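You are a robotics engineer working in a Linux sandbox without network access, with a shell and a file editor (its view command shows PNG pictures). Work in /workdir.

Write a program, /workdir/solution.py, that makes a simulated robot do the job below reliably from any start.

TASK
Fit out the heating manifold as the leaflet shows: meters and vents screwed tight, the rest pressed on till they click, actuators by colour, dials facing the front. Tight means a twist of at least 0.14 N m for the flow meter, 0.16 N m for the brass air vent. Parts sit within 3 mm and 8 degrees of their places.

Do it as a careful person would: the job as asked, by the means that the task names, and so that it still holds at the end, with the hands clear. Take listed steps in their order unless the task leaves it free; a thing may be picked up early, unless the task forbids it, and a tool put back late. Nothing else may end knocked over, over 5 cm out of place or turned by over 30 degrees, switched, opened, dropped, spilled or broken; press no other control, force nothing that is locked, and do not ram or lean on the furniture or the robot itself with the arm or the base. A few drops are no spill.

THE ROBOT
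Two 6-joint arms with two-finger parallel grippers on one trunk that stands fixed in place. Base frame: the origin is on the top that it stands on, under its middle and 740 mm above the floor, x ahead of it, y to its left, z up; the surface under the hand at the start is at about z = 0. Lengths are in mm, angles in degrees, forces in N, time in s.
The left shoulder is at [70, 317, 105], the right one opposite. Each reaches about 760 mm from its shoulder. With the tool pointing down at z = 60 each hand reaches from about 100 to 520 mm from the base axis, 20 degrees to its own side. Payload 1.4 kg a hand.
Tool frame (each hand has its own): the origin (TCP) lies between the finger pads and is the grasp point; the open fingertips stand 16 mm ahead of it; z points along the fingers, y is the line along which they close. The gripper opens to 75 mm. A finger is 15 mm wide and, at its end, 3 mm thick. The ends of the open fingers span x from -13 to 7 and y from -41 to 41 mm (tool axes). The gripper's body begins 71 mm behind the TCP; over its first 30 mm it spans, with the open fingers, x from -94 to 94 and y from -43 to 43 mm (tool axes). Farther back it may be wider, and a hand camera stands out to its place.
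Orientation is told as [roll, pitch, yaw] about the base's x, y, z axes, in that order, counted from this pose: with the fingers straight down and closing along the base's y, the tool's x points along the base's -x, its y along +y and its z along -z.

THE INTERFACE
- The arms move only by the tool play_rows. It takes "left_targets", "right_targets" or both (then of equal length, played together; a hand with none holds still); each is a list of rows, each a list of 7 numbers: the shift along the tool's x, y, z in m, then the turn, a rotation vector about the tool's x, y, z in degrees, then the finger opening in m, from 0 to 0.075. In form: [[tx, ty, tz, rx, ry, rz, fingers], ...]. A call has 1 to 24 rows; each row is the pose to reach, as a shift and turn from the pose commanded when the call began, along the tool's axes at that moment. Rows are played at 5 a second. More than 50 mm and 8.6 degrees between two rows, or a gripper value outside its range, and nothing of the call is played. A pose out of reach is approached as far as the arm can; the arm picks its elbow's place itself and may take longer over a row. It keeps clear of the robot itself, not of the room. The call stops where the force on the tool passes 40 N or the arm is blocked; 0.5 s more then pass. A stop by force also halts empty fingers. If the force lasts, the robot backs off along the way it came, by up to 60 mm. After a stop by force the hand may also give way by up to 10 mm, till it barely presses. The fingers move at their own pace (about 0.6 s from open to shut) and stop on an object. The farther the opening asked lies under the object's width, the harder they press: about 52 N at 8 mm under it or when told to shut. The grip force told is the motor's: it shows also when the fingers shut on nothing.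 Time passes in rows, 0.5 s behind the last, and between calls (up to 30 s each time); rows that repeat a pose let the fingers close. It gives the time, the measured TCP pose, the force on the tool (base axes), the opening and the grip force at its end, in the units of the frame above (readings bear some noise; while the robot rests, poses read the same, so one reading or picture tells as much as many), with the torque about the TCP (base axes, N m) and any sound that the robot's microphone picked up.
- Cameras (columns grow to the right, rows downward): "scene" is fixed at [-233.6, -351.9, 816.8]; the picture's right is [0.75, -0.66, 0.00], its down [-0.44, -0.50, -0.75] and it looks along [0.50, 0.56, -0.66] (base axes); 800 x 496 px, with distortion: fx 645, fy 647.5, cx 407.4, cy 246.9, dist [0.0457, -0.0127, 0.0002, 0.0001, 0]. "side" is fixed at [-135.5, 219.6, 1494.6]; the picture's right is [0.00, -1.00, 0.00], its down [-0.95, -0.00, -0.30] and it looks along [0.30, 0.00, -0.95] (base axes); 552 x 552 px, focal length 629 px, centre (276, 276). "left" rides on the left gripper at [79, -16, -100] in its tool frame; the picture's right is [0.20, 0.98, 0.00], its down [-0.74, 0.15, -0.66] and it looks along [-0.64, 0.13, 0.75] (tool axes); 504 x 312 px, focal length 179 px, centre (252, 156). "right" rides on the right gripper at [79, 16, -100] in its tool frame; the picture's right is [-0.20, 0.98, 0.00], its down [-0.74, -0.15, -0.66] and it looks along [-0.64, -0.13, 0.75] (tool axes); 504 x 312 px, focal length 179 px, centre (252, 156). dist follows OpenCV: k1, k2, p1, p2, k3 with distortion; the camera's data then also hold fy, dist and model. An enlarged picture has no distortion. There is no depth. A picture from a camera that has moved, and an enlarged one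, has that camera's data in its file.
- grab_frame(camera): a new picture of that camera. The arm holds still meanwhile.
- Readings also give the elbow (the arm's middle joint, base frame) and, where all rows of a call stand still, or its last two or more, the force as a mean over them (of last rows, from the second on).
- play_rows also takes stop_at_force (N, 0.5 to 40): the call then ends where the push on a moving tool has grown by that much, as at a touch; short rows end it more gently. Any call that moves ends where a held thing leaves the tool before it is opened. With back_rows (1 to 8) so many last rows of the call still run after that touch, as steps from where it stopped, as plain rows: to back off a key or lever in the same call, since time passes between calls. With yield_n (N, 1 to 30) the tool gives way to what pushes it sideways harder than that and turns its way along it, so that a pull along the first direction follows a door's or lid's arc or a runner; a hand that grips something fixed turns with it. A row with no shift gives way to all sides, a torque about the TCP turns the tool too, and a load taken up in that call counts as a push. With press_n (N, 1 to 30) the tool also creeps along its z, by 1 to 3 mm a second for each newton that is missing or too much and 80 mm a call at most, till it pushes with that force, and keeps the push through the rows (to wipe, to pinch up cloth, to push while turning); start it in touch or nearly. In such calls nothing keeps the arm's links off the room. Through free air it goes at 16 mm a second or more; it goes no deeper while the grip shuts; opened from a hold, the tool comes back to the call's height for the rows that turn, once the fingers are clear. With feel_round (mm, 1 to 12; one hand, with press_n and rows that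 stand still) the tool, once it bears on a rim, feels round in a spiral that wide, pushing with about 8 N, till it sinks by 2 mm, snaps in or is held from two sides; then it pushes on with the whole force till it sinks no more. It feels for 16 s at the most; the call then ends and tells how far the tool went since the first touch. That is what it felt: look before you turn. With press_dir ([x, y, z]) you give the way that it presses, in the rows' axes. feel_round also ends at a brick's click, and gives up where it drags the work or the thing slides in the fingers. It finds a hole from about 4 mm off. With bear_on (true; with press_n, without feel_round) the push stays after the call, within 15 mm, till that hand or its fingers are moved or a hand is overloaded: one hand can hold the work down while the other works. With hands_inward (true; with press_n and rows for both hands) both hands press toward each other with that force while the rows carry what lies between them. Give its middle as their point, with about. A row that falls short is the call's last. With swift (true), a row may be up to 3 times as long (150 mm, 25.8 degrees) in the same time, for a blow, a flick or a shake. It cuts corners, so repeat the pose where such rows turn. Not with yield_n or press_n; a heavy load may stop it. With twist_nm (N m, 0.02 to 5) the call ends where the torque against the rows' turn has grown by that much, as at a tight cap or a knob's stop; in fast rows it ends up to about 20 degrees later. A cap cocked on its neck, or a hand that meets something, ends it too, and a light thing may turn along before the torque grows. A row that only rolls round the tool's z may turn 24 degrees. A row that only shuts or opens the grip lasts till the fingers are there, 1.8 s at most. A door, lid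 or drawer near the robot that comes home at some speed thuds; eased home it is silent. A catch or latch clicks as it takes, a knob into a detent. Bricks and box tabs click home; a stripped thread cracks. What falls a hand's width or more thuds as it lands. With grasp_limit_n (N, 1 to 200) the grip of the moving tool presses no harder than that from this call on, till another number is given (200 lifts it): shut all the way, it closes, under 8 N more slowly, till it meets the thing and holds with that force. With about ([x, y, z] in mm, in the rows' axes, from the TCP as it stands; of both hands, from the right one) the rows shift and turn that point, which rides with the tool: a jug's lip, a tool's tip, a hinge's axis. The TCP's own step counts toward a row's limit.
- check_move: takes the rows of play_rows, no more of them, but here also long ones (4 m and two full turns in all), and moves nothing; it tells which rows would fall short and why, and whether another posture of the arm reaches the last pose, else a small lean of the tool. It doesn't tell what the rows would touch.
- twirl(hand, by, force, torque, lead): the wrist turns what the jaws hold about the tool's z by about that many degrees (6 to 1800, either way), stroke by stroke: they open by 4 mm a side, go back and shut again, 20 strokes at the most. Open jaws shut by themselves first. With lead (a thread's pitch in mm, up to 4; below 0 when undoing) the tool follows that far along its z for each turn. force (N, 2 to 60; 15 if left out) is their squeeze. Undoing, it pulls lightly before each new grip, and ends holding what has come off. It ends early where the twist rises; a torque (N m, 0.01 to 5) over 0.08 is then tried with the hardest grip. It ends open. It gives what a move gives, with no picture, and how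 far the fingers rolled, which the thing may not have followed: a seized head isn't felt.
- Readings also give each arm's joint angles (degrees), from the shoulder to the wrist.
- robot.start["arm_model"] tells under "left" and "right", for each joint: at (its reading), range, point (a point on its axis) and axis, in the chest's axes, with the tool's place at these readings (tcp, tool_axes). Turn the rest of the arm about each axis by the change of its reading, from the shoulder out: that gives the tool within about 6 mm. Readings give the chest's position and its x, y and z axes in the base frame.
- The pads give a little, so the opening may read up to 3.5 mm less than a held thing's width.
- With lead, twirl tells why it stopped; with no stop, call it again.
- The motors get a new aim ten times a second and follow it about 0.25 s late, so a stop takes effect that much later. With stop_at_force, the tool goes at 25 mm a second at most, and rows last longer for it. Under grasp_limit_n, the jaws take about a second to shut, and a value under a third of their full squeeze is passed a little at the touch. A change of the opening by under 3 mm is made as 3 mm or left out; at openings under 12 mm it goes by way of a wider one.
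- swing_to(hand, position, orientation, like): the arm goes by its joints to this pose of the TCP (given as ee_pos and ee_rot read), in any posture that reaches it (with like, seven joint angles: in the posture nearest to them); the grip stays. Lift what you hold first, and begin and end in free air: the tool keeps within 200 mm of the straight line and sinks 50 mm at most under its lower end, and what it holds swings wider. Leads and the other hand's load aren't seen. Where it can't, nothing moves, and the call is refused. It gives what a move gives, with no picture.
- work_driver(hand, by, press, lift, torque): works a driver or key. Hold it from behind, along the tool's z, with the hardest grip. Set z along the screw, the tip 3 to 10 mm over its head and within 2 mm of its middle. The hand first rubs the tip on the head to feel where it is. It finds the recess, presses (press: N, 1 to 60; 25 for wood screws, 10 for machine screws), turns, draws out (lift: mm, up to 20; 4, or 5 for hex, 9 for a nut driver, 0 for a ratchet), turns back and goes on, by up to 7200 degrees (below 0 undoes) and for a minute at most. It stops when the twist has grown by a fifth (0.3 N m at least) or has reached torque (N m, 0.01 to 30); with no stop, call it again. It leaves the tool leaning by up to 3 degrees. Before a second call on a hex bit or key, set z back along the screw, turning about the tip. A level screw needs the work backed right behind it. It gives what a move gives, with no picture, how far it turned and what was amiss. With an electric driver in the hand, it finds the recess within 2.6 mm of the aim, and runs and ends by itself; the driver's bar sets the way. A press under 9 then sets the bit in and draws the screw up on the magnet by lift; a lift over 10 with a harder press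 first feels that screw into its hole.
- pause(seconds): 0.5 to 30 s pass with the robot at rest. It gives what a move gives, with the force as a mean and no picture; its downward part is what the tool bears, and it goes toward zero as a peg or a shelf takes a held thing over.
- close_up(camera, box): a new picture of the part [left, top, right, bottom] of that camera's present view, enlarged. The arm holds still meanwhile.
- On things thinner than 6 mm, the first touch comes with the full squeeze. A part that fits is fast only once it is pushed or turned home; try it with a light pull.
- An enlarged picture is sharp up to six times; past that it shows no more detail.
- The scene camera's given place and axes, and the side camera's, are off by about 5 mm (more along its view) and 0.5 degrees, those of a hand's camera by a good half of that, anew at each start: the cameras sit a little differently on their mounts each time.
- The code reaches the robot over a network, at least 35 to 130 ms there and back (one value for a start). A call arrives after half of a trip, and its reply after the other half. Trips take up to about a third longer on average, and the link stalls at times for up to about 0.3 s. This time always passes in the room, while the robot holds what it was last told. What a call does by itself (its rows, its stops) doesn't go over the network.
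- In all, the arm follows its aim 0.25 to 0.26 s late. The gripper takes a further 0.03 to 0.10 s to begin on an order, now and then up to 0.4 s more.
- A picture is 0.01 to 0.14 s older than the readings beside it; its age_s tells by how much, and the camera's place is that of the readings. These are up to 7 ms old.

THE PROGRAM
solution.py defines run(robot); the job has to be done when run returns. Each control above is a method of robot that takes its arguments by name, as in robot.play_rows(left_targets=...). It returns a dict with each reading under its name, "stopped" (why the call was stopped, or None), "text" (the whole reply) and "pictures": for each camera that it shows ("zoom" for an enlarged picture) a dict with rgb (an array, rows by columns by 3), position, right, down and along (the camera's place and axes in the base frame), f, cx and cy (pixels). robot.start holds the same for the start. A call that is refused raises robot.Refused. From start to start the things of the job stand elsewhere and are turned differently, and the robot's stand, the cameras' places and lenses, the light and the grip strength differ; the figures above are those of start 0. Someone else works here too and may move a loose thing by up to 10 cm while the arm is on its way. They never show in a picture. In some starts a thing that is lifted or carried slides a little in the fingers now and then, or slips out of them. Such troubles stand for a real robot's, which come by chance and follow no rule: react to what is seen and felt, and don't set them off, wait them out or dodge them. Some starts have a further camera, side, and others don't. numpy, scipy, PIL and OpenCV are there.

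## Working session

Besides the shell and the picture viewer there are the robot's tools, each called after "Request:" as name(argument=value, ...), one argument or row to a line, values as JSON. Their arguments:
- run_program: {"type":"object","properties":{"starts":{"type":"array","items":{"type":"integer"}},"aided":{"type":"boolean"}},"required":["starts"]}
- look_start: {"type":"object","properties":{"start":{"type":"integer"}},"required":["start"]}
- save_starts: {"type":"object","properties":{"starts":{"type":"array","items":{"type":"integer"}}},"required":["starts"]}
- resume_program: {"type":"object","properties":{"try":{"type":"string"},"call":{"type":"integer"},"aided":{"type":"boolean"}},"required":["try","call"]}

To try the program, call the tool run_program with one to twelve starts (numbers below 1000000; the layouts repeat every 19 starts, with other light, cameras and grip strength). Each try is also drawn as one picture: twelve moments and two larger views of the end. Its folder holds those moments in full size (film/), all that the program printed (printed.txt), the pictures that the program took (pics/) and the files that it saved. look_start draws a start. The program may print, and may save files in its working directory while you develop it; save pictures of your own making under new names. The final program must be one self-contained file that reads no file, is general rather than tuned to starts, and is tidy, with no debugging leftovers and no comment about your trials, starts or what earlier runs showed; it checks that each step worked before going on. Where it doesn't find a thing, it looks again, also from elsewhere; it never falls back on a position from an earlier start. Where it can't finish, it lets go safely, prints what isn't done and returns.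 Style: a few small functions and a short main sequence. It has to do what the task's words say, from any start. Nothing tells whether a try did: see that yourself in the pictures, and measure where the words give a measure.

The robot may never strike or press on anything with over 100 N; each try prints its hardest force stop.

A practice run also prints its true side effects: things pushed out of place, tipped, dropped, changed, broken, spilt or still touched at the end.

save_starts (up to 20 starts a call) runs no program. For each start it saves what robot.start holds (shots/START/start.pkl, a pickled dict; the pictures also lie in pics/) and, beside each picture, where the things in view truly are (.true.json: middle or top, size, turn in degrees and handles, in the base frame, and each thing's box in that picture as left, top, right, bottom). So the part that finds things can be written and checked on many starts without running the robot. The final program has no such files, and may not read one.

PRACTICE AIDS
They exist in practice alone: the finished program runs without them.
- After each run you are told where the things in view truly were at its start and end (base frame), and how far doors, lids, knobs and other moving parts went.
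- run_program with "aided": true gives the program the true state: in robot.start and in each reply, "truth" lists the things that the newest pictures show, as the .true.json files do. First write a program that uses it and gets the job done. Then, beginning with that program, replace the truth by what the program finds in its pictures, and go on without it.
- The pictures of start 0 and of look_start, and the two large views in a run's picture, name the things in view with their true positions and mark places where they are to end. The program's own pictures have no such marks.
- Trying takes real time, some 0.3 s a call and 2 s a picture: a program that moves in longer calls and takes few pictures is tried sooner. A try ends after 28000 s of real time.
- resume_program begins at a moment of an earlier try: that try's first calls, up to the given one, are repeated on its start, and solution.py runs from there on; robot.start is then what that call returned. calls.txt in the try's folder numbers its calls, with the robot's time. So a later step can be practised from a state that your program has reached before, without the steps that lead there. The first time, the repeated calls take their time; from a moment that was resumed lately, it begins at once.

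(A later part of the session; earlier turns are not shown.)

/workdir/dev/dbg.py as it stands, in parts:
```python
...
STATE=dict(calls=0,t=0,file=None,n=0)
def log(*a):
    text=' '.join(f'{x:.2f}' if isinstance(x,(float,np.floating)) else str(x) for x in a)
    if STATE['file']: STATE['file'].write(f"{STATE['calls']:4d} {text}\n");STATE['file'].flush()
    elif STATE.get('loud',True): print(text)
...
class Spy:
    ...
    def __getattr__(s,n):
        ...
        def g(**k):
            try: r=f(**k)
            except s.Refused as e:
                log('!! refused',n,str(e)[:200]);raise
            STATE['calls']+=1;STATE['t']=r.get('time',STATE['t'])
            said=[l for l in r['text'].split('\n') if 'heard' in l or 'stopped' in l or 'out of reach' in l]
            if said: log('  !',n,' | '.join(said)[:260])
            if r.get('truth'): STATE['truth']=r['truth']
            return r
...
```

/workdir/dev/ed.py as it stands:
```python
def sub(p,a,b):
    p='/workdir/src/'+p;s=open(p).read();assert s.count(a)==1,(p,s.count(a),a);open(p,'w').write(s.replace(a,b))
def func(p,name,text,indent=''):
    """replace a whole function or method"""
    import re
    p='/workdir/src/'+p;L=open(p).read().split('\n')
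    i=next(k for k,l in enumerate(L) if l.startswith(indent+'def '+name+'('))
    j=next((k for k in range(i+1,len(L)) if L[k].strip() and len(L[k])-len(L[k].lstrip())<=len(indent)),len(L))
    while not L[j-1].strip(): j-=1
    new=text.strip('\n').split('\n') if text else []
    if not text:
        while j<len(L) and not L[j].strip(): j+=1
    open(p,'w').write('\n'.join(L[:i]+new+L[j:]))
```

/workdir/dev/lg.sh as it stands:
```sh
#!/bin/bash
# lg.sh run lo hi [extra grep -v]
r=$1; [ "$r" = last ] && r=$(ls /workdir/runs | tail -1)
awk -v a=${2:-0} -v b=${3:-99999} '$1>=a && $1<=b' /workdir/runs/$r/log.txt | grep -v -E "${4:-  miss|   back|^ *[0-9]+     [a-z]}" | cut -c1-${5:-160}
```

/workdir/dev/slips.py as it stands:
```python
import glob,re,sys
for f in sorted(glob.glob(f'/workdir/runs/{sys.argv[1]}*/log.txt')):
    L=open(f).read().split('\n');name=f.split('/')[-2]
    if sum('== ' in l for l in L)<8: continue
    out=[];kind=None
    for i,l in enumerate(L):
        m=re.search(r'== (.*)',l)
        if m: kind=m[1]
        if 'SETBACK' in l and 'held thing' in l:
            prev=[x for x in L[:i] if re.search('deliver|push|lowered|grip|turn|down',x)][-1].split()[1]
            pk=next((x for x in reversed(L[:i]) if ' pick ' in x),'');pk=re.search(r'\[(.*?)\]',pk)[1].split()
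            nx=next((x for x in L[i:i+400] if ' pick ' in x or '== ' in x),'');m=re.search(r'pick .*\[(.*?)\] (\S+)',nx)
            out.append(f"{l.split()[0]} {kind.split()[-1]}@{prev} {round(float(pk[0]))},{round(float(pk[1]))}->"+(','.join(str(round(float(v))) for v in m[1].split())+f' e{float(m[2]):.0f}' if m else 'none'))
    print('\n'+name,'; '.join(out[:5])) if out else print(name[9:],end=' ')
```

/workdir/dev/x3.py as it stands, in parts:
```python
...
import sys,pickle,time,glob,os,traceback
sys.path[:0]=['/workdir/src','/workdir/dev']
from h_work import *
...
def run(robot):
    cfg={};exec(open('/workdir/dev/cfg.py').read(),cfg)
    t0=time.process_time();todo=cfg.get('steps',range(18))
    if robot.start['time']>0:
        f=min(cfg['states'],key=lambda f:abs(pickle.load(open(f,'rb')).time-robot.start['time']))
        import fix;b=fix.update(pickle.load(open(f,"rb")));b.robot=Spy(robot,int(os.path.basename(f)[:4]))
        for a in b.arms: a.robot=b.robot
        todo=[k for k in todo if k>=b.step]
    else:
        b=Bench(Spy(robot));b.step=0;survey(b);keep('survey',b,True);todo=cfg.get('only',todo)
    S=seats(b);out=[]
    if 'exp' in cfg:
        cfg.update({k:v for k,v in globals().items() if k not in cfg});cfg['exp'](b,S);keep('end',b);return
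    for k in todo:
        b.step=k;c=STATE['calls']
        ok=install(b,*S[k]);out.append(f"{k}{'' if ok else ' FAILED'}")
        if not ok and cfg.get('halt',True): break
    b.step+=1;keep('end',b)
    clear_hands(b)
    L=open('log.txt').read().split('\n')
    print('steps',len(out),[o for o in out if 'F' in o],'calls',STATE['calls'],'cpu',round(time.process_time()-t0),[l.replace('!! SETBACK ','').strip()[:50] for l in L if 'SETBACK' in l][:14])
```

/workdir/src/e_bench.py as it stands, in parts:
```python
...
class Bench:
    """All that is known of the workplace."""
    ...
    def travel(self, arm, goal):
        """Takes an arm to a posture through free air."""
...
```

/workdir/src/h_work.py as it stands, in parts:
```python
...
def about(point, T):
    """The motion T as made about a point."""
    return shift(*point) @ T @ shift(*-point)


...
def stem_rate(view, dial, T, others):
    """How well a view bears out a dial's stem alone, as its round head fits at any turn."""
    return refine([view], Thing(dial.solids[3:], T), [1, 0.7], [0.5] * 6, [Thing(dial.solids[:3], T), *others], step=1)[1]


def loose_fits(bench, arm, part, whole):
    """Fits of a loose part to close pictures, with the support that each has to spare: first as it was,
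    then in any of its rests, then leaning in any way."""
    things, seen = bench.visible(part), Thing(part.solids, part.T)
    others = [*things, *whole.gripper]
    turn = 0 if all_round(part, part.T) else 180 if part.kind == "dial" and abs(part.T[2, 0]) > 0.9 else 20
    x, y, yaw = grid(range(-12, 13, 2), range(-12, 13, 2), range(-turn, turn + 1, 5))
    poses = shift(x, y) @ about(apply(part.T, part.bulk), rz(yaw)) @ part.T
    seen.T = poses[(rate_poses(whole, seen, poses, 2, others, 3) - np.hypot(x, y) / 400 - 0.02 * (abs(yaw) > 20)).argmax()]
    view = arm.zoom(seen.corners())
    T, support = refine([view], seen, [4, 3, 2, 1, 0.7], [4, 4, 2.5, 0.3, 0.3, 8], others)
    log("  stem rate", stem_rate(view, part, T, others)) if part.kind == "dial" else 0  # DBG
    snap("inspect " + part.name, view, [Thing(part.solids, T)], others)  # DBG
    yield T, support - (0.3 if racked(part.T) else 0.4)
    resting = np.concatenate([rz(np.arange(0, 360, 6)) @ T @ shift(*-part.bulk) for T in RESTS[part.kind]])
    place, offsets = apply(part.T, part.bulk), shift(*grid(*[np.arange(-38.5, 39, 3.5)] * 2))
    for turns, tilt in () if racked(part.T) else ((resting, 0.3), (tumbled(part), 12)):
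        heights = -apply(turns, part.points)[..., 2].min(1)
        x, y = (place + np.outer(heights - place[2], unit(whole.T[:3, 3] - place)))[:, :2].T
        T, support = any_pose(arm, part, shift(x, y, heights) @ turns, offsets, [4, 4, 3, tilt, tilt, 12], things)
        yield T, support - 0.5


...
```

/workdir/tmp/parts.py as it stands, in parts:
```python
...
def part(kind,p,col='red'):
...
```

Request:
resume_program(
  try="058_start105",
  call=1135,
)

```text
start 105: the program ran to its end; ended at 2516 s after 131 calls; force stops 0; side effects: none; picture: runs/060_start105/film.png
truly, at the start (base frame, mm): flow meter middle [159.0, -30.0, 53.0], turned -92.0 degrees; flow meter middle [157.0, -96.0, 53.0], turned -92.0 degrees; flow meter middle [155.0, -162.0, 53.0], turned -92.0 degrees; flow meter middle [223.0, -33.0, 53.0], turned -92.0 degrees; red locking collar middle [190.0, 803.0, 11.0], turned -38.0 degrees; red locking collar middle [227.0, 556.0, 11.0], turned 111.0 degrees; red locking collar middle [290.0, 659.0, 11.0], turned -89.0 degrees; red locking collar middle [12.0, 513.0, 11.0], turned -132.0 degrees; brass air vent middle [221.0, -98.0, 52.0], turned -92.0 degrees; brass air vent middle [219.0, -164.0, 52.0], turned -92.0 degrees; green actuator middle [366.0, 534.0, 21.0], turned 177.0 degrees; yellow actuator middle [460.0, 696.0, 21.0], turned 170.0 degrees; purple actuator middle [476.0, 541.0, 21.0], turned 163.0 degrees; orange actuator middle [362.0, 649.0, 26.0], turned -121.0 degrees; red valve handle middle [620.0, 346.0, 9.0], turned 113.0 degrees; blue valve handle middle [514.0, 291.0, 9.0], turned 16.0 degrees
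truly, at the end (base frame, mm): flow meter middle [285.0, 310.0, 121.0], turned 47.0 degrees; flow meter middle [285.0, 260.0, 121.0], turned -10.0 degrees; flow meter middle [285.0, 160.0, 121.0], turned -11.0 degrees; flow meter middle [285.0, 210.0, 121.0], turned 8.0 degrees; red locking collar middle [285.0, 160.0, 95.0], turned 170.0 degrees; red locking collar middle [285.0, 310.0, 95.0], turned 96.0 degrees; red locking collar middle [285.0, 260.0, 95.0], turned -148.0 degrees; red locking collar middle [285.0, 210.0, 95.0], turned -97.0 degrees; brass air vent middle [285.0, 94.0, 120.0], turned -28.0 degrees; brass air vent middle [375.0, 94.0, 160.0], turned 4.0 degrees; green actuator middle [375.0, 310.0, 156.0], turned -171.0 degrees; yellow actuator middle [375.0, 260.0, 156.0], turned -1.0 degrees; purple actuator middle [476.0, 541.0, 21.0], turned 163.0 degrees; orange actuator middle [362.0, 649.0, 26.0], turned -121.0 degrees; red valve handle middle [620.0, 346.0, 9.0], turned 113.0 degrees; blue valve handle middle [514.0, 291.0, 9.0], turned 16.0 degrees
steps 1 [] calls 1266 cpu 17 ['1135 the yellow actuator has not been seen']
```

```bash
cd /workdir; bash dev/lg.sh last 1000 1600 '  miss|   back|route|   at|push|held|seat|0.00 0.00' | cut -c1-130 | head -60; echo "steps=[17];halt=True;states=['/workdir/runs/058_start110/states/1634_dial.pkl']" > dev/cfg.py
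```

```text
1135 == yellow actuator
1135 !! SETBACK the yellow actuator has not been seen
1159     yellow actuator [469. 622.  45.] 0.51 0.54 299
1159   maybe yellow actuator [462. 606.  26.] 60.97
1162   inspect yellow actuator 0.40 0.67 [-4.7  3.   3.5] [ 0.1 -0.1  0.8]
1162  pick yellow actuator [457.4 609.4  29.5] 2.57 left 16
1162  drag 10.69
1167   inspect yellow actuator 0.27 0.40 [ 1.6 -0.3 -0.3] [ 0.1 -0.   0.6]
1179   inspect yellow actuator 0.35 0.76 [ 0.7 -0.5  0.3] [ 0.1 -0.1  0.3]
1179  pick yellow actuator [517.  632.1  29.5] 2.82 left 16
1185   inspect yellow actuator 0.16 0.56 [ 7.5  4.5 -0.4] [ 0.  -0.1 -0.1]
1195   grip 41.00 for 42 60.00
1198  deliver 3.07 [140.8 581.9  21. ]
1204   down [ 0.6 -1.7 -0.7 -0.2 -1.4 -0.4]
1206  pick yellow actuator [119.6 568.   21. ] 7.63 left 7
1211   inspect yellow actuator 0.59 0.72 [-3.2  4.1  1.2] [ 0.  -0.  -0.1]
1219   grip 40.50 for 42 59.20
1222  deliver 9.76 [354.9 273.1 128.8]
1241   lowered [1.2 0.2 4.7] tilt 0.75 [-0.2, -1.5, 0.7]
1245   rests [1.9 0.3 2.1]
1259   grip 40.60 for 42 60.10
1261   ! play_rows heard: snap
```

Request:
resume_program(
  try="058_start110",
  call=1634,
)

```text
start 110: the program ran to its end; ended at 3310 s after 129 calls; force stops 0; side effects: none; picture: runs/061_start110/film.png
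truly, at the start (base frame, mm): flow meter middle [262.0, -409.0, 53.0], turned -90.0 degrees; flow meter middle [262.0, -475.0, 53.0], turned -90.0 degrees; flow meter middle [262.0, -541.0, 53.0], turned -90.0 degrees; flow meter middle [326.0, -409.0, 53.0], turned -90.0 degrees; red locking collar middle [201.0, -1.0, 11.0], turned -146.0 degrees; red locking collar middle [548.0, 77.0, 11.0], turned -132.0 degrees; red locking collar middle [43.0, 90.0, 11.0], turned -172.0 degrees; red locking collar middle [352.0, 277.0, 11.0], turned 52.0 degrees; brass air vent middle [326.0, -475.0, 52.0], turned -90.0 degrees; brass air vent middle [326.0, -541.0, 52.0], turned -90.0 degrees; green actuator middle [311.0, 84.0, 21.0], turned 11.0 degrees; yellow actuator middle [271.0, 242.0, 26.0], turned -94.0 degrees; purple actuator middle [450.0, 105.0, 26.0], turned -78.0 degrees; orange actuator middle [384.0, 180.0, 26.0], turned -109.0 degrees; red valve handle middle [200.0, 68.0, 9.0], turned 20.0 degrees; blue valve handle middle [423.0, 241.0, 9.0], turned 8.0 degrees
truly, at the end (base frame, mm): flow meter middle [285.0, -140.0, 121.0], turned -57.0 degrees; flow meter middle [285.0, -90.0, 121.0], turned 1.0 degrees; flow meter middle [285.0, -190.0, 121.0], turned -58.0 degrees; flow meter middle [285.0, -240.0, 121.0], turned -59.0 degrees; red locking collar middle [285.0, -140.0, 95.0], turned -159.0 degrees; red locking collar middle [285.0, -240.0, 95.0], turned 137.0 degrees; red locking collar middle [285.0, -190.0, 95.0], turned 83.0 degrees; red locking collar middle [285.0, -90.0, 95.0], turned -43.0 degrees; brass air vent middle [375.0, -306.0, 160.0], turned -56.0 degrees; brass air vent middle [285.0, -306.0, 120.0], turned -39.0 degrees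; green actuator middle [375.0, -90.0, 156.0], turned 138.0 degrees; yellow actuator middle [375.0, -140.0, 156.0], turned -96.0 degrees; purple actuator middle [375.0, -190.0, 156.0], turned -118.0 degrees; orange actuator middle [375.0, -240.0, 156.0], turned -54.0 degrees; red valve handle middle [285.0, 32.0, 104.0], turned 89.0 degrees; blue valve handle middle [375.0, 32.0, 144.0], turned 92.0 degrees
steps 1 [] calls 1763 cpu 10 ['1742 the dial does not face the front']
```

```bash
cd /workdir; bash dev/lg.sh last 1000 2600 '  miss|   back|route|   at|push|seat|0.00 0.00' | cut -c1-130 | head -60
```

```text
1634 == dial
1634  pick dial [ 102.2 -398.6    7. ] 8.52 right 14
1639   stem rate 0.66
1639   inspect dial 0.48 0.60 [  1.2 -27.6   2.5] [ -0.   -0.  134.4]
1639  pick dial [ 103.4 -426.2    9.6] 7.49 right 39
1643   stem rate 0.69
1643   inspect dial 0.48 0.62 [-0.   0.   0.2] [-0. -0.  0.]
1651   grip 38.30 for 40 60.40
1654   held 0.86 [-0.2 -0.5  0.9 -0.1 -0.4  0.3] of 0.84 0.86 0.86 0.00
1654   stem rate 0.38
1654  deliver 8.05 [  86.6 -556.9    7.3]
1657   held 0.94 [-0.1 -0.1  0.3 -0.1 -0.2  0.4] of 0.94 0.94 0.94 0.00
1657   stem rate 0.42
1664   down [ 1.2 -0.3  0.4 -0.1  0.3 -0.3]
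1666  pick dial [ 117.8 -574.6    7.2] 9.49 right 15
1671   stem rate 0.52
1671   inspect dial 0.35 0.70 [-1.6 -7.2  1.9] [-0.   0.  26.9]
1671  pick dial [ 116.3 -581.9    9.1] 9.11 right 16
1675   stem rate 0.42
1675   inspect dial 0.40 0.68 [-0.2 -1.8 -1.6] [-0.   0.  -1.4]
1683   grip 38.40 for 40 59.90
1686   held 0.69 [-0.  -0.7 -1.6 -0.2  0.6  0.3] of 0.68 0.69 0.69 0.00
1686   stem rate 0.54
1686  deliver 9.57 [292.  -14.7  84.5]
1694   held 0.66 [ 0.4  0.1 -0.5 -0.1 -0.3 -0.4] of 0.66 0.66 0.66 0.00
1694   stem rate 0.45
1697   lowered [ 1.   1.1 22.7] tilt 2.12 [-1.0, -1.8, 1.5]
1702   rests [0.2 0.2 7.7]
1704   turn dial -165.61 -129.59 486.00 5
1717   grip 13.10 for 14 60.30
1718   turned [-3.6  1.6 10.4  0.6 -0.4 65.1]
1720   turn dial 65.13 -65.13 699.90 5
1731   grip 13.10 for 14 60.10
1732   turned [ 2.3  1.4  7.3  0.5 -0.4  0.4]
1734   ! play_rows heard: snap
1742   check dial 0.46 [-0.2  0.1  0.7 -0.1  0.2  6.3] thought 0.46 print 10.11 eye [-69.   6. 132.]
1742 !! SETBACK the dial does not face the front
1742   turn dial 6.34 -6.34 602.88 5
1753   grip 13.00 for 14 59.90
1754   turned [ 1.5  0.3  1.3 -0.1 -0.9  0.7]
1761   check dial 0.52 [ 0.9 -0.6 -0.1  0.1 -0.4  0.3] thought 0.56 print 8.89 eye [-88.  -5. 152.]
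```

```bash
cd /workdir; ls dev tmp/*.py; grep -l -i "drop" dev/*.py tmp/*.py
```

```text
tmp/ba0.py
tmp/ba1.py
tmp/ba2.py
tmp/ba3.py
tmp/ba4.py
tmp/ba5.py
tmp/d1.py
tmp/d2.py
tmp/e.py
tmp/e1.py
tmp/e2.py
tmp/e3.py
tmp/e4.py
tmp/e5.py
tmp/err0.py
tmp/f1.py
tmp/f2.py
tmp/f3.py
tmp/f4.py
tmp/f5.py
tmp/fd.py
tmp/final.py
tmp/g1.py
tmp/g2.py
tmp/g3.py
tmp/k0.py
tmp/k1.py
tmp/kfit.py
tmp/kfit2.py
tmp/l.py
tmp/l2.py
tmp/l3.py
tmp/l4.py
tmp/o1.py
tmp/p1.py
tmp/p2.py
tmp/p3.py
tmp/p4.py
tmp/p5.py
tmp/p6.py
tmp/p7.py
tmp/p8.py
tmp/p9.py
tmp/parts.py
tmp/q1.py
tmp/q2.py
tmp/q3.py
tmp/q4.py
tmp/q5.py
tmp/sc.py
tmp/sol.py
tmp/stub.py
tmp/t1.py
tmp/t2.py
tmp/t3.py
tmp/t4.py
tmp/t5.py
tmp/t6.py
tmp/t7.py
tmp/t8.py
tmp/t9.py
tmp/trk.py
tmp/w1.py
tmp/w2.py
tmp/w3.py
tmp/w4.py

dev:
__pycache__
build.py
case.py
cfg.py
dbg.py
drags.py
ed.py
fitmodel.py
fix.py
gen_poses.py
kin.py
lg.sh
mfit.py
mont.py
mot.py
pick.py
rp.py
shape.py
show.py
slips.py
snaps.py
sol_x3.py
sv.py
why.py
x1.py
x2.py
x3.py
x4.py
xcam.py
xp.py
```

```bash
cd /workdir; python - <<'E'
s=open('dev/dbg.py').read()
s=s.replace("""            try: r=f(**k)
""","""            key=next((x for x in k if x.endswith('_targets')),None);cut=None
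            if STATE.get('armed') and STATE.get('carrying') and key and len(k[key])>=9:
                cut=int(STATE['rng'].integers(2,min(11,len(k[key])-3)));STATE['armed']-=1
                k[key]=[list(row[:6])+[row[6] if i<cut else min(0.075,STATE['carrying']/1000+0.008)] for i,row in enumerate(k[key][:cut+2])]
            try:
                r=f(**k)
                if cut: r['stopped']=f'stopped in row {cut}: the held thing left the tool (injected)'
""")
open('dev/dbg.py','w').write(s)
s=open('dev/x3.py').read()
s=s.replace("""    for k in todo:
        b.step=k;c=STATE['calls']
""","""    if cfg.get('drop'):
        STATE['rng']=np.random.default_rng(int(abs(sum(robot.start['left_ee_pos']))*100)+cfg.get('seed',0));travel=Bench.travel
        def carry(self,arm,goal):
            STATE['carrying']=arm.held and arm.grasp.width
            try: travel(self,arm,goal)
            finally: STATE['carrying']=None
        Bench.travel=carry
    for k in todo:
        b.step=k;c=STATE['calls'];STATE['armed']=cfg.get('drop',0)
""")
s=s.replace("[l.replace('!! SETBACK ','').strip()[:50] for l in L if 'SETBACK' in l][:14]","[l.replace('!! SETBACK ','').replace(' actuator','').strip()[:34] for l in L if 'SETBACK' in l and 'injected' not in l][:9]")
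open('dev/x3.py','w').write(s)
s=open('dev/slips.py').read().replace("<8: continue","<2: continue").replace('out[:5]','out[:9]')
open('dev/slips.py','w').write(s)
E
cat > tmp/e.py <<'E'
import sys;sys.path[:0]=['/workdir/dev']
from ed import *
import re
s=open('src/h_work.py').read()
s=s.replace('log("  stem rate", stem_rate(view, part, T, others))','log("  stem rate", *[stem_rate(view, part, T @ about(part.bulk, rx(a)), others) for a in (0, 25, -25, 60)])')
open('src/h_work.py','w').write(s)
E
python tmp/e.py; echo "steps=range(18);only=[10,11,12,13,16,17];halt=False;drop=1" > dev/cfg.py; rm -rf runs/05[7-9]*/pics runs/06*/pics
```

```text
(no output)
```

Request:
run_program(
  starts=[2,5,8,11,13,17],
)

```text
start 2: the program ran to its end; ended at 3247 s after 1601 calls; force stops 0; side effects: none; picture: runs/062_start2/film.png
truly, at the start (base frame, mm): flow meter middle [267.0, -2.0, 53.0], turned -87.0 degrees; flow meter middle [270.0, -68.0, 53.0], turned -87.0 degrees; flow meter middle [273.0, -134.0, 53.0], turned -87.0 degrees; flow meter middle [331.0, 1.0, 53.0], turned -87.0 degrees; red locking collar middle [112.0, 721.0, 11.0], turned 6.0 degrees; red locking collar middle [460.0, 513.0, 11.0], turned 157.0 degrees; red locking collar middle [540.0, 390.0, 11.0], turned -53.0 degrees; red locking collar middle [169.0, 267.0, 11.0], turned 124.0 degrees; brass air vent middle [334.0, -65.0, 52.0], turned -87.0 degrees; brass air vent middle [337.0, -131.0, 52.0], turned -87.0 degrees; green actuator middle [338.0, 468.0, 26.0], turned -96.0 degrees; yellow actuator middle [400.0, 788.0, 21.0], turned 91.0 degrees; purple actuator middle [442.0, 584.0, 26.0], turned -65.0 degrees; orange actuator middle [287.0, 580.0, 21.0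], turned 52.0 degrees; red valve handle middle [524.0, 642.0, 9.0], turned 151.0 degrees; blue valve handle middle [450.0, 387.0, 9.0], turned -95.0 degrees
truly, at the end (base frame, mm): flow meter middle [267.0, -2.0, 53.0], turned -87.0 degrees; flow meter middle [270.0, -68.0, 53.0], turned -87.0 degrees; flow meter middle [273.0, -134.0, 53.0], turned -87.0 degrees; flow meter middle [331.0, 1.0, 53.0], turned -87.0 degrees; red locking collar middle [112.0, 721.0, 11.0], turned 6.0 degrees; red locking collar middle [449.0, 535.0, 11.0], turned 175.0 degrees; red locking collar middle [540.0, 390.0, 11.0], turned -53.0 degrees; red locking collar middle [169.0, 267.0, 11.0], turned 124.0 degrees; brass air vent middle [334.0, -65.0, 52.0], turned -87.0 degrees; brass air vent middle [337.0, -131.0, 52.0], turned -87.0 degrees; green actuator middle [375.0, 310.0, 156.0], turned 49.0 degrees; yellow actuator middle [375.0, 160.0, 156.0], turned 69.0 degrees; purple actuator middle [375.0, 210.0, 156.0], turned -109.0 degrees; orange actuator middle [375.0, 260.0, 156.0], turned -115.0 degrees; red valve handle middle [526.0, 644.0, 9.0], turned 149.0 degrees; blue valve handle middle [449.0, 386.0, 9.0], turned -85.0 degrees
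steps 6 ['11 FAILED', '13 FAILED'] calls 1601 cpu 421 ['167 stopped in row 17 (left hand):', '402 stopped in row 14 (right hand)', '468 the yellow is not home', '485 the yellow is not home', '502 the yellow is not home', '519 the yellow is not home', '538 the yellow is not home', '556 the yellow is not home', '573 the yellow is not home']

start 5: the program crashed; ended at 8211 s after 3189 calls; force stops 0; side effects: mani green on the floor; mani dial1 on the floor; picture: runs/062_start5/film.png
truly, at the start (base frame, mm): flow meter middle [254.0, -88.0, 53.0], turned -65.0 degrees; flow meter middle [282.0, -147.0, 53.0], turned -65.0 degrees; flow meter middle [310.0, -207.0, 53.0], turned -65.0 degrees; flow meter middle [312.0, -60.0, 53.0], turned -65.0 degrees; red locking collar middle [436.0, 484.0, 11.0], turned 159.0 degrees; red locking collar middle [219.0, 259.0, 11.0], turned 87.0 degrees; red locking collar middle [148.0, 467.0, 11.0], turned -108.0 degrees; red locking collar middle [476.0, 690.0, 11.0], turned 46.0 degrees; brass air vent middle [340.0, -120.0, 52.0], turned -65.0 degrees; brass air vent middle [368.0, -180.0, 52.0], turned -65.0 degrees; green actuator middle [328.0, 525.0, 26.0], turned -60.0 degrees; yellow actuator middle [291.0, 643.0, 26.0], turned -83.0 degrees; purple actuator middle [592.0, 446.0, 21.0], turned 61.0 degrees; orange actuator middle [378.0, 642.0, 26.0], turned -97.0 degrees; red valve handle middle [132.0, 641.0, 9.0], turned -160.0 degrees; blue valve handle middle [497.0, 552.0, 9.0], turned 116.0 degrees
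truly, at the end (base frame, mm): flow meter middle [254.0, -88.0, 53.0], turned -65.0 degrees; flow meter middle [282.0, -147.0, 53.0], turned -65.0 degrees; flow meter middle [310.0, -207.0, 53.0], turned -65.0 degrees; flow meter middle [312.0, -60.0, 53.0], turned -65.0 degrees; red locking collar middle [436.0, 484.0, 11.0], turned 159.0 degrees; red locking collar middle [219.0, 259.0, 11.0], turned 87.0 degrees; red locking collar middle [148.0, 467.0, 11.0], turned -108.0 degrees; red locking collar middle [476.0, 690.0, 11.0], turned 46.0 degrees; brass air vent middle [340.0, -120.0, 52.0], turned -65.0 degrees; brass air vent middle [368.0, -180.0, 52.0], turned -65.0 degrees; green actuator middle [-387.0, 749.0, -719.0], turned 83.0 degrees; yellow actuator middle [375.0, 260.0, 156.0], turned -169.0 degrees; purple actuator middle [344.0, 642.0, 26.0], turned -150.0 degrees; orange actuator middle [375.0, 160.0, 156.0], turned -177.0 degrees; red valve handle middle [132.0, 641.0, 9.0], turned -160.0 degrees; blue valve handle middle [497.0, 552.0, 9.0], turned 116.0 degrees
 File "/workdir/src/h_work.py", line 508, in deliver
    (put_on if P[2, 3] > 75 else set_down)(bench, arm, P)
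    ~~~~~~~~~~~~~~~~~~~~~~~~~~~~~~~~~~~~~~^^^^^^^^^^^^^^^
  File "/workdir/src/h_work.py", line 289, in put_on
    bench.travel(arm, arm.reaching(above(lift_of(part, seat)), arm.point()))
    ~~~~~~~~~~~~^^^^^^^^^^^^^^^^^^^^^^^^^^^^^^^^^^^^^^^^^^^^^^^^^^^^^^^^^^^^
  File "/workdir/dev/x3.py", line 24, in carry
    try: travel(self,arm,goal)
         ~~~~~~^^^^^^^^^^^^^^^
  File "/workdir/src/e_bench.py", line 66, in travel
    arm.play([*np.repeat(best[2], (2, 1, 2), 0), goal, goal, goal])
    ~~~~~~~~^^^^^^^^^^^^^^^^^^^^^^^^^^^^^^^^^^^^^^^^^^^^^^^^^^^^^^^
  File "/workdir/src/d_arm.py", line 183, in play
    raise Setback(reply["stopped"] or "a pose is out of reach")
d_arm.Setback: stopped in row 5: the held thing left the tool (injected)

During handling of the above exception, another exception occurred:

Traceback (most recent call last):
  File "/workdir/dev/x3.py", line 29, in run
    ok=install(b,*S[k]);out.append(f"{k}{'' if ok else ' FAILED'}")
  File "/workdir/src/h_work.py", line 551, in install
    recover(bench, part, seat, trouble)
    ~~~~~~~^^^^^^^^^^^^^^^^^^^^^^^^^^^^
  File "/workdir/src/h_work.py", line 526, in recover
    search(bench, part, seat[:3, 3] if part.T is None else part.centre())
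    ~~~~~~^^^^^^^^^^^^^^^^^^^^^^^^^^^^^^^^^^^^^^^^^^^^^^^^^^^^^^^^^^^^^^^
  File "/workdir/src/h_work.py", line 150, in search
    found = sightings(bench, views, cache(partial(top_view, bench, views)), part, 4 + count)
  File "/workdir/src/f_find.py", line 145, in sightings
    for place in likely_places(bench, top, part, rest, others + STAND, count):
                 ~~~~~~~~~~~~~^^^^^^^^^^^^^^^^^^^^^^^^^^^^^^^^^^^^^^^^^^^^^^^
  File "/workdir/src/f_find.py", line 137, in likely_places
    places = peaks(cells(bench, height), patches(top(height), paint))
                                                 ~~~^^^^^^^^
  File "/workdir/src/f_find.py", line 46, in top_view
    return (tone(merged) - tone(cv2.medianBlur(merged.clip(0, 255).astype(np.uint8), 41))) * seen[..., None]
                                                                                             ~~~~^^^^^^^^^^^
TypeError: 'bool' object is not subscriptable

start 8: the program did not end by itself; ended at 1721 s after 680 calls; force stops 0; side effects: none; picture: runs/062_start8/film.png
truly, at the start (base frame, mm): flow meter middle [127.0, -4.0, 53.0], turned -61.0 degrees; flow meter middle [160.0, -62.0, 53.0], turned -61.0 degrees; flow meter middle [192.0, -119.0, 53.0], turned -61.0 degrees; flow meter middle [183.0, 27.0, 53.0], turned -61.0 degrees; red locking collar middle [420.0, 640.0, 11.0], turned 53.0 degrees; red locking collar middle [181.0, 363.0, 11.0], turned -170.0 degrees; red locking collar middle [154.0, 627.0, 11.0], turned 26.0 degrees; red locking collar middle [497.0, 663.0, 11.0], turned 173.0 degrees; brass air vent middle [215.0, -30.0, 52.0], turned -61.0 degrees; brass air vent middle [248.0, -88.0, 52.0], turned -61.0 degrees; green actuator middle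 [469.0, 400.0, 26.0], turned -74.0 degrees; yellow actuator middle [435.0, 766.0, 21.0], turned 76.0 degrees; purple actuator middle [464.0, 552.0, 21.0], turned 90.0 degrees; orange actuator middle [370.0, 566.0, 26.0], turned -89.0 degrees; red valve handle middle [270.0, 578.0, 9.0], turned 73.0 degrees; blue valve handle middle [575.0, 318.0, 9.0], turned -116.0 degrees
truly, at the end (base frame, mm): flow meter middle [127.0, -4.0, 53.0], turned -61.0 degrees; flow meter middle [160.0, -62.0, 53.0], turned -61.0 degrees; flow meter middle [192.0, -119.0, 53.0], turned -61.0 degrees; flow meter middle [183.0, 27.0, 53.0], turned -61.0 degrees; red locking collar middle [420.0, 640.0, 11.0], turned 53.0 degrees; red locking collar middle [181.0, 363.0, 11.0], turned -170.0 degrees; red locking collar middle [154.0, 627.0, 11.0], turned 26.0 degrees; red locking collar middle [497.0, 663.0, 11.0], turned 173.0 degrees; brass air vent middle [215.0, -30.0, 52.0], turned -61.0 degrees; brass air vent middle [248.0, -88.0, 52.0], turned -61.0 degrees; green actuator middle [375.0, 310.0, 156.0], turned 48.0 degrees; yellow actuator middle [435.0, 766.0, 21.0], turned 76.0 degrees; purple actuator middle [464.0, 552.0, 21.0], turned 90.0 degrees; orange actuator middle [370.0, 566.0, 26.0], turned -89.0 degrees; red valve handle middle [270.0, 578.0, 9.0], turned 73.0 degrees; blue valve handle middle [575.0, 318.0, 9.0], turned -116.0 degrees

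start 11: the program ran to its end; ended at 7993 s after 3294 calls; force stops 0; side effects: mani green on the floor; picture: runs/062_start11/film.png
truly, at the start (base frame, mm): flow meter middle [274.0, -365.0, 53.0], turned -93.0 degrees; flow meter middle [271.0, -431.0, 53.0], turned -93.0 degrees; flow meter middle [268.0, -497.0, 53.0], turned -93.0 degrees; flow meter middle [338.0, -368.0, 53.0], turned -93.0 degrees; red locking collar middle [361.0, 207.0, 11.0], turned -19.0 degrees; red locking collar middle [176.0, -44.0, 11.0], turned -165.0 degrees; red locking collar middle [238.0, -147.0, 11.0], turned 80.0 degrees; red locking collar middle [450.0, 32.0, 11.0], turned -65.0 degrees; brass air vent middle [335.0, -434.0, 52.0], turned -93.0 degrees; brass air vent middle [332.0, -500.0, 52.0], turned -93.0 degrees; green actuator middle [364.0, 131.0, 26.0], turned -109.0 degrees; yellow actuator middle [490.0, 231.0, 21.0], turned -10.0 degrees; purple actuator middle [563.0, 91.0, 21.0], turned -166.0 degrees; orange actuator middle [262.0, 193.0, 26.0], turned -86.0 degrees; red valve handle middle [296.0, 100.0, 9.0], turned -112.0 degrees; blue valve handle middle [346.0, 350.0, 9.0], turned -126.0 degrees
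truly, at the end (base frame, mm): flow meter middle [274.0, -365.0, 53.0], turned -93.0 degrees; flow meter middle [271.0, -431.0, 53.0], turned -93.0 degrees; flow meter middle [268.0, -497.0, 53.0], turned -93.0 degrees; flow meter middle [338.0, -368.0, 53.0], turned -93.0 degrees; red locking collar middle [361.0, 207.0, 11.0], turned -19.0 degrees; red locking collar middle [176.0, -44.0, 11.0], turned -165.0 degrees; red locking collar middle [238.0, -147.0, 11.0], turned 80.0 degrees; red locking collar middle [450.0, 32.0, 11.0], turned -65.0 degrees; brass air vent middle [335.0, -434.0, 52.0], turned -93.0 degrees; brass air vent middle [332.0, -500.0, 52.0], turned -93.0 degrees; green actuator middle [-544.0, -197.0, -719.0], turned 122.0 degrees; yellow actuator middle [375.0, -140.0, 156.0], turned 151.0 degrees; purple actuator middle [375.0, -190.0, 156.0], turned 138.0 degrees; orange actuator middle [-43.0, 169.0, 26.0], turned -144.0 degrees; red valve handle middle [296.0, 100.0, 9.0], turned -112.0 degrees; blue valve handle middle [346.0, 350.0, 9.0], turned -126.0 degrees
steps 6 ['10 FAILED', '13 FAILED'] calls 3294 cpu 453 ['231 the green has not been seen', '334 the green has not been seen', '441 the green has not been seen', '543 the green has not been seen', '647 the green has not been seen', '751 the green has not been seen', '853 the green has not been seen', '961 the green has not been seen', '1063 the green has not been seen']

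start 13: the program ran to its end; ended at 5047 s after 2059 calls; force stops 0; side effects: none; picture: runs/062_start13/film.png
truly, at the start (base frame, mm): flow meter middle [170.0, 64.0, 53.0], turned -101.0 degrees; flow meter middle [158.0, -1.0, 53.0], turned -101.0 degrees; flow meter middle [146.0, -66.0, 53.0], turned -101.0 degrees; flow meter middle [233.0, 52.0, 53.0], turned -101.0 degrees; red locking collar middle [157.0, 426.0, 11.0], turned 108.0 degrees; red locking collar middle [145.0, 605.0, 11.0], turned -96.0 degrees; red locking collar middle [155.0, 362.0, 11.0], turned 150.0 degrees; brass air vent middle [221.0, -13.0, 52.0], turned -101.0 degrees; brass air vent middle [209.0, -78.0, 52.0], turned -101.0 degrees; green actuator middle [362.0, 516.0, 26.0], turned -59.0 degrees; yellow actuator middle [407.0, 741.0, 21.0], turned -114.0 degrees; purple actuator middle [510.0, 522.0, 21.0], turned -42.0 degrees; orange actuator middle [382.0, 647.0, 26.0], turned -99.0 degrees; red valve handle middle [294.0, 631.0, 9.0], turned 2.0 degrees; blue valve handle middle [471.0, 641.0, 9.0], turned -145.0 degrees; dial thermometer middle [164.0, 107.0, 7.0], turned 119.0 degrees
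truly, at the end (base frame, mm): flow meter middle [170.0, 64.0, 53.0], turned -101.0 degrees; flow meter middle [158.0, -1.0, 53.0], turned -101.0 degrees; flow meter middle [146.0, -66.0, 53.0], turned -101.0 degrees; flow meter middle [233.0, 52.0, 53.0], turned -101.0 degrees; red locking collar middle [157.0, 426.0, 11.0], turned 108.0 degrees; red locking collar middle [145.0, 605.0, 11.0], turned -96.0 degrees; red locking collar middle [155.0, 362.0, 11.0], turned 150.0 degrees; brass air vent middle [221.0, -13.0, 52.0], turned -101.0 degrees; brass air vent middle [209.0, -78.0, 52.0], turned -101.0 degrees; green actuator middle [375.0, 310.0, 156.0], turned 62.0 degrees; yellow actuator middle [375.0, 260.0, 156.0], turned -163.0 degrees; purple actuator middle [722.0, 444.0, 21.0], turned -85.0 degrees; orange actuator middle [375.0, 160.0, 156.0], turned 61.0 degrees; red valve handle middle [294.0, 631.0, 9.0], turned 2.0 degrees; blue valve handle middle [477.0, 645.0, 9.0], turned -147.0 degrees; dial thermometer middle [179.0, 104.0, 15.0], turned 179.0 degrees
steps 6 ['12 FAILED', '17 FAILED'] calls 2059 cpu 964 ['177 the fingers are held up', '187 the fingers are held up', '200 the fingers are held up', '211 the fingers are held up', '221 the fingers are held up', '384 the purple is not where it was', '433 the purple is out of reach', '448 the purple is out of reach', '543 the purple has not been seen']

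start 17: the program ran to its end; ended at 4899 s after 2193 calls; force stops 0; side effects: none; picture: runs/062_start17/film.png
truly, at the start (base frame, mm): flow meter middle [193.0, 87.0, 53.0], turned -118.0 degrees; flow meter middle [163.0, 29.0, 53.0], turned -118.0 degrees; flow meter middle [132.0, -30.0, 53.0], turned -118.0 degrees; flow meter middle [250.0, 57.0, 53.0], turned -118.0 degrees; red locking collar middle [115.0, 551.0, 11.0], turned -114.0 degrees; red locking collar middle [299.0, 813.0, 11.0], turned -179.0 degrees; red locking collar middle [142.0, 266.0, 11.0], turned 98.0 degrees; red locking collar middle [583.0, 592.0, 11.0], turned 161.0 degrees; brass air vent middle [219.0, -1.0, 52.0], turned -118.0 degrees; brass air vent middle [188.0, -59.0, 52.0], turned -118.0 degrees; green actuator middle [298.0, 512.0, 26.0], turned -123.0 degrees; yellow actuator middle [276.0, 651.0, 21.0], turned 14.0 degrees; purple actuator middle [486.0, 487.0, 21.0], turned -86.0 degrees; orange actuator middle [403.0, 568.0, 26.0], turned -105.0 degrees; red valve handle middle [216.0, 742.0, 9.0], turned -22.0 degrees; blue valve handle middle [442.0, 736.0, 9.0], turned 115.0 degrees
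truly, at the end (base frame, mm): flow meter middle [193.0, 87.0, 53.0], turned -118.0 degrees; flow meter middle [163.0, 29.0, 53.0], turned -118.0 degrees; flow meter middle [132.0, -30.0, 53.0], turned -118.0 degrees; flow meter middle [250.0, 57.0, 53.0], turned -118.0 degrees; red locking collar middle [115.0, 551.0, 11.0], turned -114.0 degrees; red locking collar middle [299.0, 813.0, 11.0], turned -179.0 degrees; red locking collar middle [142.0, 266.0, 11.0], turned 98.0 degrees; red locking collar middle [583.0, 592.0, 11.0], turned 161.0 degrees; brass air vent middle [219.0, -1.0, 52.0], turned -118.0 degrees; brass air vent middle [188.0, -59.0, 52.0], turned -118.0 degrees; green actuator middle [375.0, 310.0, 156.0], turned -48.0 degrees; yellow actuator middle [375.0, 260.0, 156.0], turned 69.0 degrees; purple actuator middle [375.0, 210.0, 156.0], turned 142.0 degrees; orange actuator middle [721.0, 454.0, 21.0], turned -30.0 degrees; red valve handle middle [216.0, 742.0, 9.0], turned -22.0 degrees; blue valve handle middle [442.0, 736.0, 9.0], turned 115.0 degrees
steps 6 ['13 FAILED'] calls 2193 cpu 274 ['334 something lies under the yello', '606 the orange has not been seen', '701 the orange has not been seen', '800 the orange has not been seen', '904 the orange has not been seen', '1009 the orange has not been seen', '1113 the orange has not been seen', '1208 the orange has not been seen', '1318 the orange has not been seen']
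```

```bash
cd /workdir; python dev/slips.py 062; echo; tail -5 runs/062_start8/log.txt | cut -c1-150; tail -3 runs/062_start8/printed.txt; bash dev/lg.sh 062_start2 250 490 '  miss|   back|route|   at|0.00 0.00' | cut -c1-130 | head -70
```

```text
062_start11 132 actuator@deliver 341,141->none; 1292 actuator@deliver 468,242->414,311,24 e10; 1393 actuator@deliver 543,101->541,105,26 e7; 1526 actuator@deliver 240,201->none; 2674 dial@deliver 270,-650->432,-482,12 e3; 3193 dial@deliver 162,-480->156,-506,9 e8

062_start13 139 actuator@deliver 360,512->500,571,26 e8; 292 actuator@deliver 408,741->437,604,28 e8; 417 actuator@deliver 559,554->721,445,26 e-4; 772 actuator@deliver 381,645->635,496,30 e10; 864 dial@deliver 482,174->544,71,13 e9; 1119 dial@deliver 156,104->689,427,35 e9

062_start17 134 actuator@deliver 294,516->323,540,24 e8; 245 actuator@deliver 273,658->284,658,30 e2; 414 actuator@deliver 484,491->472,480,26 e10; 507 actuator@deliver 401,573->none; 1636 dial@deliver 516,166->476,176,8 e10; 1786 dial@deliver 156,127->188,181,6 e6; 2069 dial@deliver 143,649->129,655,9 e10; 2103 dial@deliver 129,655->187,644,11 e10

062_start2 133 actuator@deliver 348,473->483,649,26 e8; 167 actuator@deliver 483,649->103,599,27 e4; 304 actuator@deliver 411,799->406,494,25 e3; 646 actuator@deliver 508,560->504,556,35 e11; 738 actuator@grip 519,601->502,609,27 e8; 772 actuator@deliver 502,609->383,541,29 e12; 960 dial@deliver 524,238->483,-82,35 e7; 1477 dial@deliver 193,4->173,5,8 e9

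062_start5 129 actuator@deliver 321,526->none; 1273 actuator@deliver 283,645->321,679,32 e4; 1394 actuator@deliver 587,449->624,498,33 e4; 1455 actuator@deliver 200,556->none; 2497 actuator@deliver 392,655->386,658,29 e12; 2568 dial@deliver 146,123->55,-396,34 e-102; 3184 dial@deliver -89,114->none

062_start8 209 actuator@deliver 471,395->565,528,29 e8

 640     yellow actuator [435. 733.  45.] 0.00 0.00 0
 640     yellow actuator [357. 511.  45.] 0.00 0.00 0
 640     yellow actuator [200.  73.  45.] 0.00 0.00 0
 640     yellow actuator [125. 319.  45.] 0.00 0.00 0
 640     yellow actuator [ 314. -134.   45.] 0.35 0.16 85
 253   seat 0.84 [-1.8  0.4  0.1]
 255   held 0.70 [ 0.6 -0.1 -0.   0.1 -4.  -0.1] of 0.70 0.68 0.68 0.00
 264   lowered [ 0.2 -0.1  2.9] tilt 0.14 [0.1, 0.4, 0.5]
 265    push 0 [0.4 0.4 2.3] [-1.5, -0.6, 1.7]
 266    push 4 [0.  0.7 0.5] [-1.1, 0.4, 6.0]
 267    push 7 [-0.4  1.3 -0.7] [-3.1, 0.6, 8.9]
 268   rests [ 0.9 -0.4  2. ]
 274   seat 0.88 [-0.2  0.4  0.9]
 280   grip 40.80 for 42 51.80
 281    push 10 [ 0.7 -0.4  1.1] [0.5, -0.6, 15.1]
 282   ! play_rows heard: snap
 282    push 17 [ 0.1  0.2 -0.8] [-1.4, 0.6, 20.0]
 285 == yellow actuator
 285  pick yellow actuator [411.3 798.7  20.3] 7.94 left 11
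 289   inspect yellow actuator 0.35 0.64 [-2.4 -4.1  6.6] [ 0.1 -0.   2.9]
 299   grip 40.80 for 42 52.40
 302   held 0.71 [ 1.2 -0.3 -1.1  0.1  0.1  0.1] of 0.71 0.70 0.70 0.00
 302  deliver 8.42 [100.3 116.6  21. ]
 303   ! play_rows heard: thud
 304 !! SETBACK stopped in row 7: the held thing left the tool (injected)
 318     yellow actuator [541. 597.  30.] 0.56 0.50 563
 318     yellow actuator [422. 504.  30.] 0.76 0.52 702
 318     yellow actuator [185. 278.  30.] -0.06 -0.63 -767
 318     yellow actuator [508. 591.  45.] 0.12 0.05 40
 318     yellow actuator [514. 558.  45.] 0.23 0.06 51
 318   maybe yellow actuator [407. 493.  21.] 532.09
 322   inspect yellow actuator 0.55 0.57 [-0.5  1.   3.5] [ 0.  -0.  -0.6]
 322  pick yellow actuator [406.1 494.2  24.6] 3.31 left 9
 322  drag 4.78
 327   inspect yellow actuator 0.49 0.28 [-2.6 -0.   0.9] [ 0.  -0.  -0.1]
 335   dragged [-21.8  35.8  -8.2] for [-22.   38.1   0. ] z -8.29 push [2.5, 0.5, -0.5]
 339   inspect yellow actuator 0.53 0.59 [-2.4 -6.9  1.3] [ 0.  -0.  -5.6]
 339  pick yellow actuator [382.6 517.7  26.7] 7.98 left 9
 345   inspect yellow actuator 0.46 0.62 [ 0.8 -0.6 -1.7] [-0.  0.  0.]
 351   grip 41.00 for 42 51.70
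 354   held 0.73 [-0.1 -0.4 -0.7 -0.   0.8  0.6] of 0.73 0.73 0.73 0.00
 354  deliver 8.42 [ 97.5 -88.4  21. ]
 359   held 0.75 [ 0.  -0.1 -0.  -0.   0.   0.1] of 0.75 0.75 0.75 0.00
 364   down [-1.3  0.7  1.3 -0.1 -0.   0.1]
 366  pick yellow actuator [124.8 -88.   21. ] 9.91 right 8
 371   inspect yellow actuator 0.55 0.71 [-1.2 -2.5  1.5] [-0.   0.  -0.1]
 379   grip 40.60 for 42 51.70
 382   held 0.80 [ 1.   0.1  1.4 -0.2  1.2  0.5] of 0.80 0.80 0.80 0.00
 382  deliver 10.39 [384.  265.5 128.8]
 387   seat 0.78 [-1.8 -0.8  0.9]
 389   held 0.74 [ 0.1 -0.   0.   0.  -0.2  0. ] of 0.74 0.74 0.33 12.00
 398   lowered [ 0.1  1.6 11.3] tilt 0.81 [-1.1, -3.3, 3.1]
 399    push 0 [-0.   1.5 11.6] [-0.1, -1.5, 1.7]
 400    push 4 [-0.4  1.4  9.4] [-1.2, -2.2, 5.7]
 401   ! play_rows stopped in row 14 (right hand): the arm was blocked; the commanded pose is now the measured one
 402 !! SETBACK stopped in row 14 (right hand): the arm was blocked; the commanded pose is now the measured one
 405   held 0.75 [-0.3 -0.  -0.1  0.   1.3 -0.1] of 0.75 0.75 0.66 8.00
 405  deliver 8.19 [ 208.7 -182.7   21. ]
 408   held 0.76 [ 0.1  0.1 -0.4 -0.1 -0.5 -0.1] of 0.76 0.76 0.76 0.00
 413   down [-1.3  0.1 -0.4 -0.1  0.1 -0.2]
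 415  pick yellow actuator [ 196.1 -160.4   21. ] 9.65 right 8
 419   inspect yellow actuator 0.47 0.49 [-0.6  0.4  2.1] [-0.  -0.   0.4]
 425   grip 40.60 for 42 52.10
 428   held 0.79 [ 2.1  0.   1.9  0.   1.9 -0.4] of 0.67 0.79 0.78 4.00
 428  deliver 9.87 [384.  265.5 128.8]
 433   seat 0.77 [ 1.7 -1.5  1.2]
 435   held 0.69 [ 0.   0.   0.1  0.1  0.1 -0.1] of 0.69 0.69 0.35 12.00
 444   lowered [-0.1  1.1 11.4] tilt 0.75 [-1.1, -2.7, 3.6]
 445    push 0 [-0.2  1.1 11.8] [-0.8, -1.3, 0.3]
 446    push 4 [-0.6  0.   8.8] [-1.5, -4.3, 3.3]
 447    push 7 [-1.3 -0.6  5.9] [-1.8, -3.9, 7.8]
 448   rests [-0.5 -1.3  1.6]
 455   seat 0.77 [-0.4 -0.3  1.1]
 461   grip 40.60 for 42 51.30
 462    push 10 [-0.9  0.  -4.1] [1.3, 1.0, 13.6]
```

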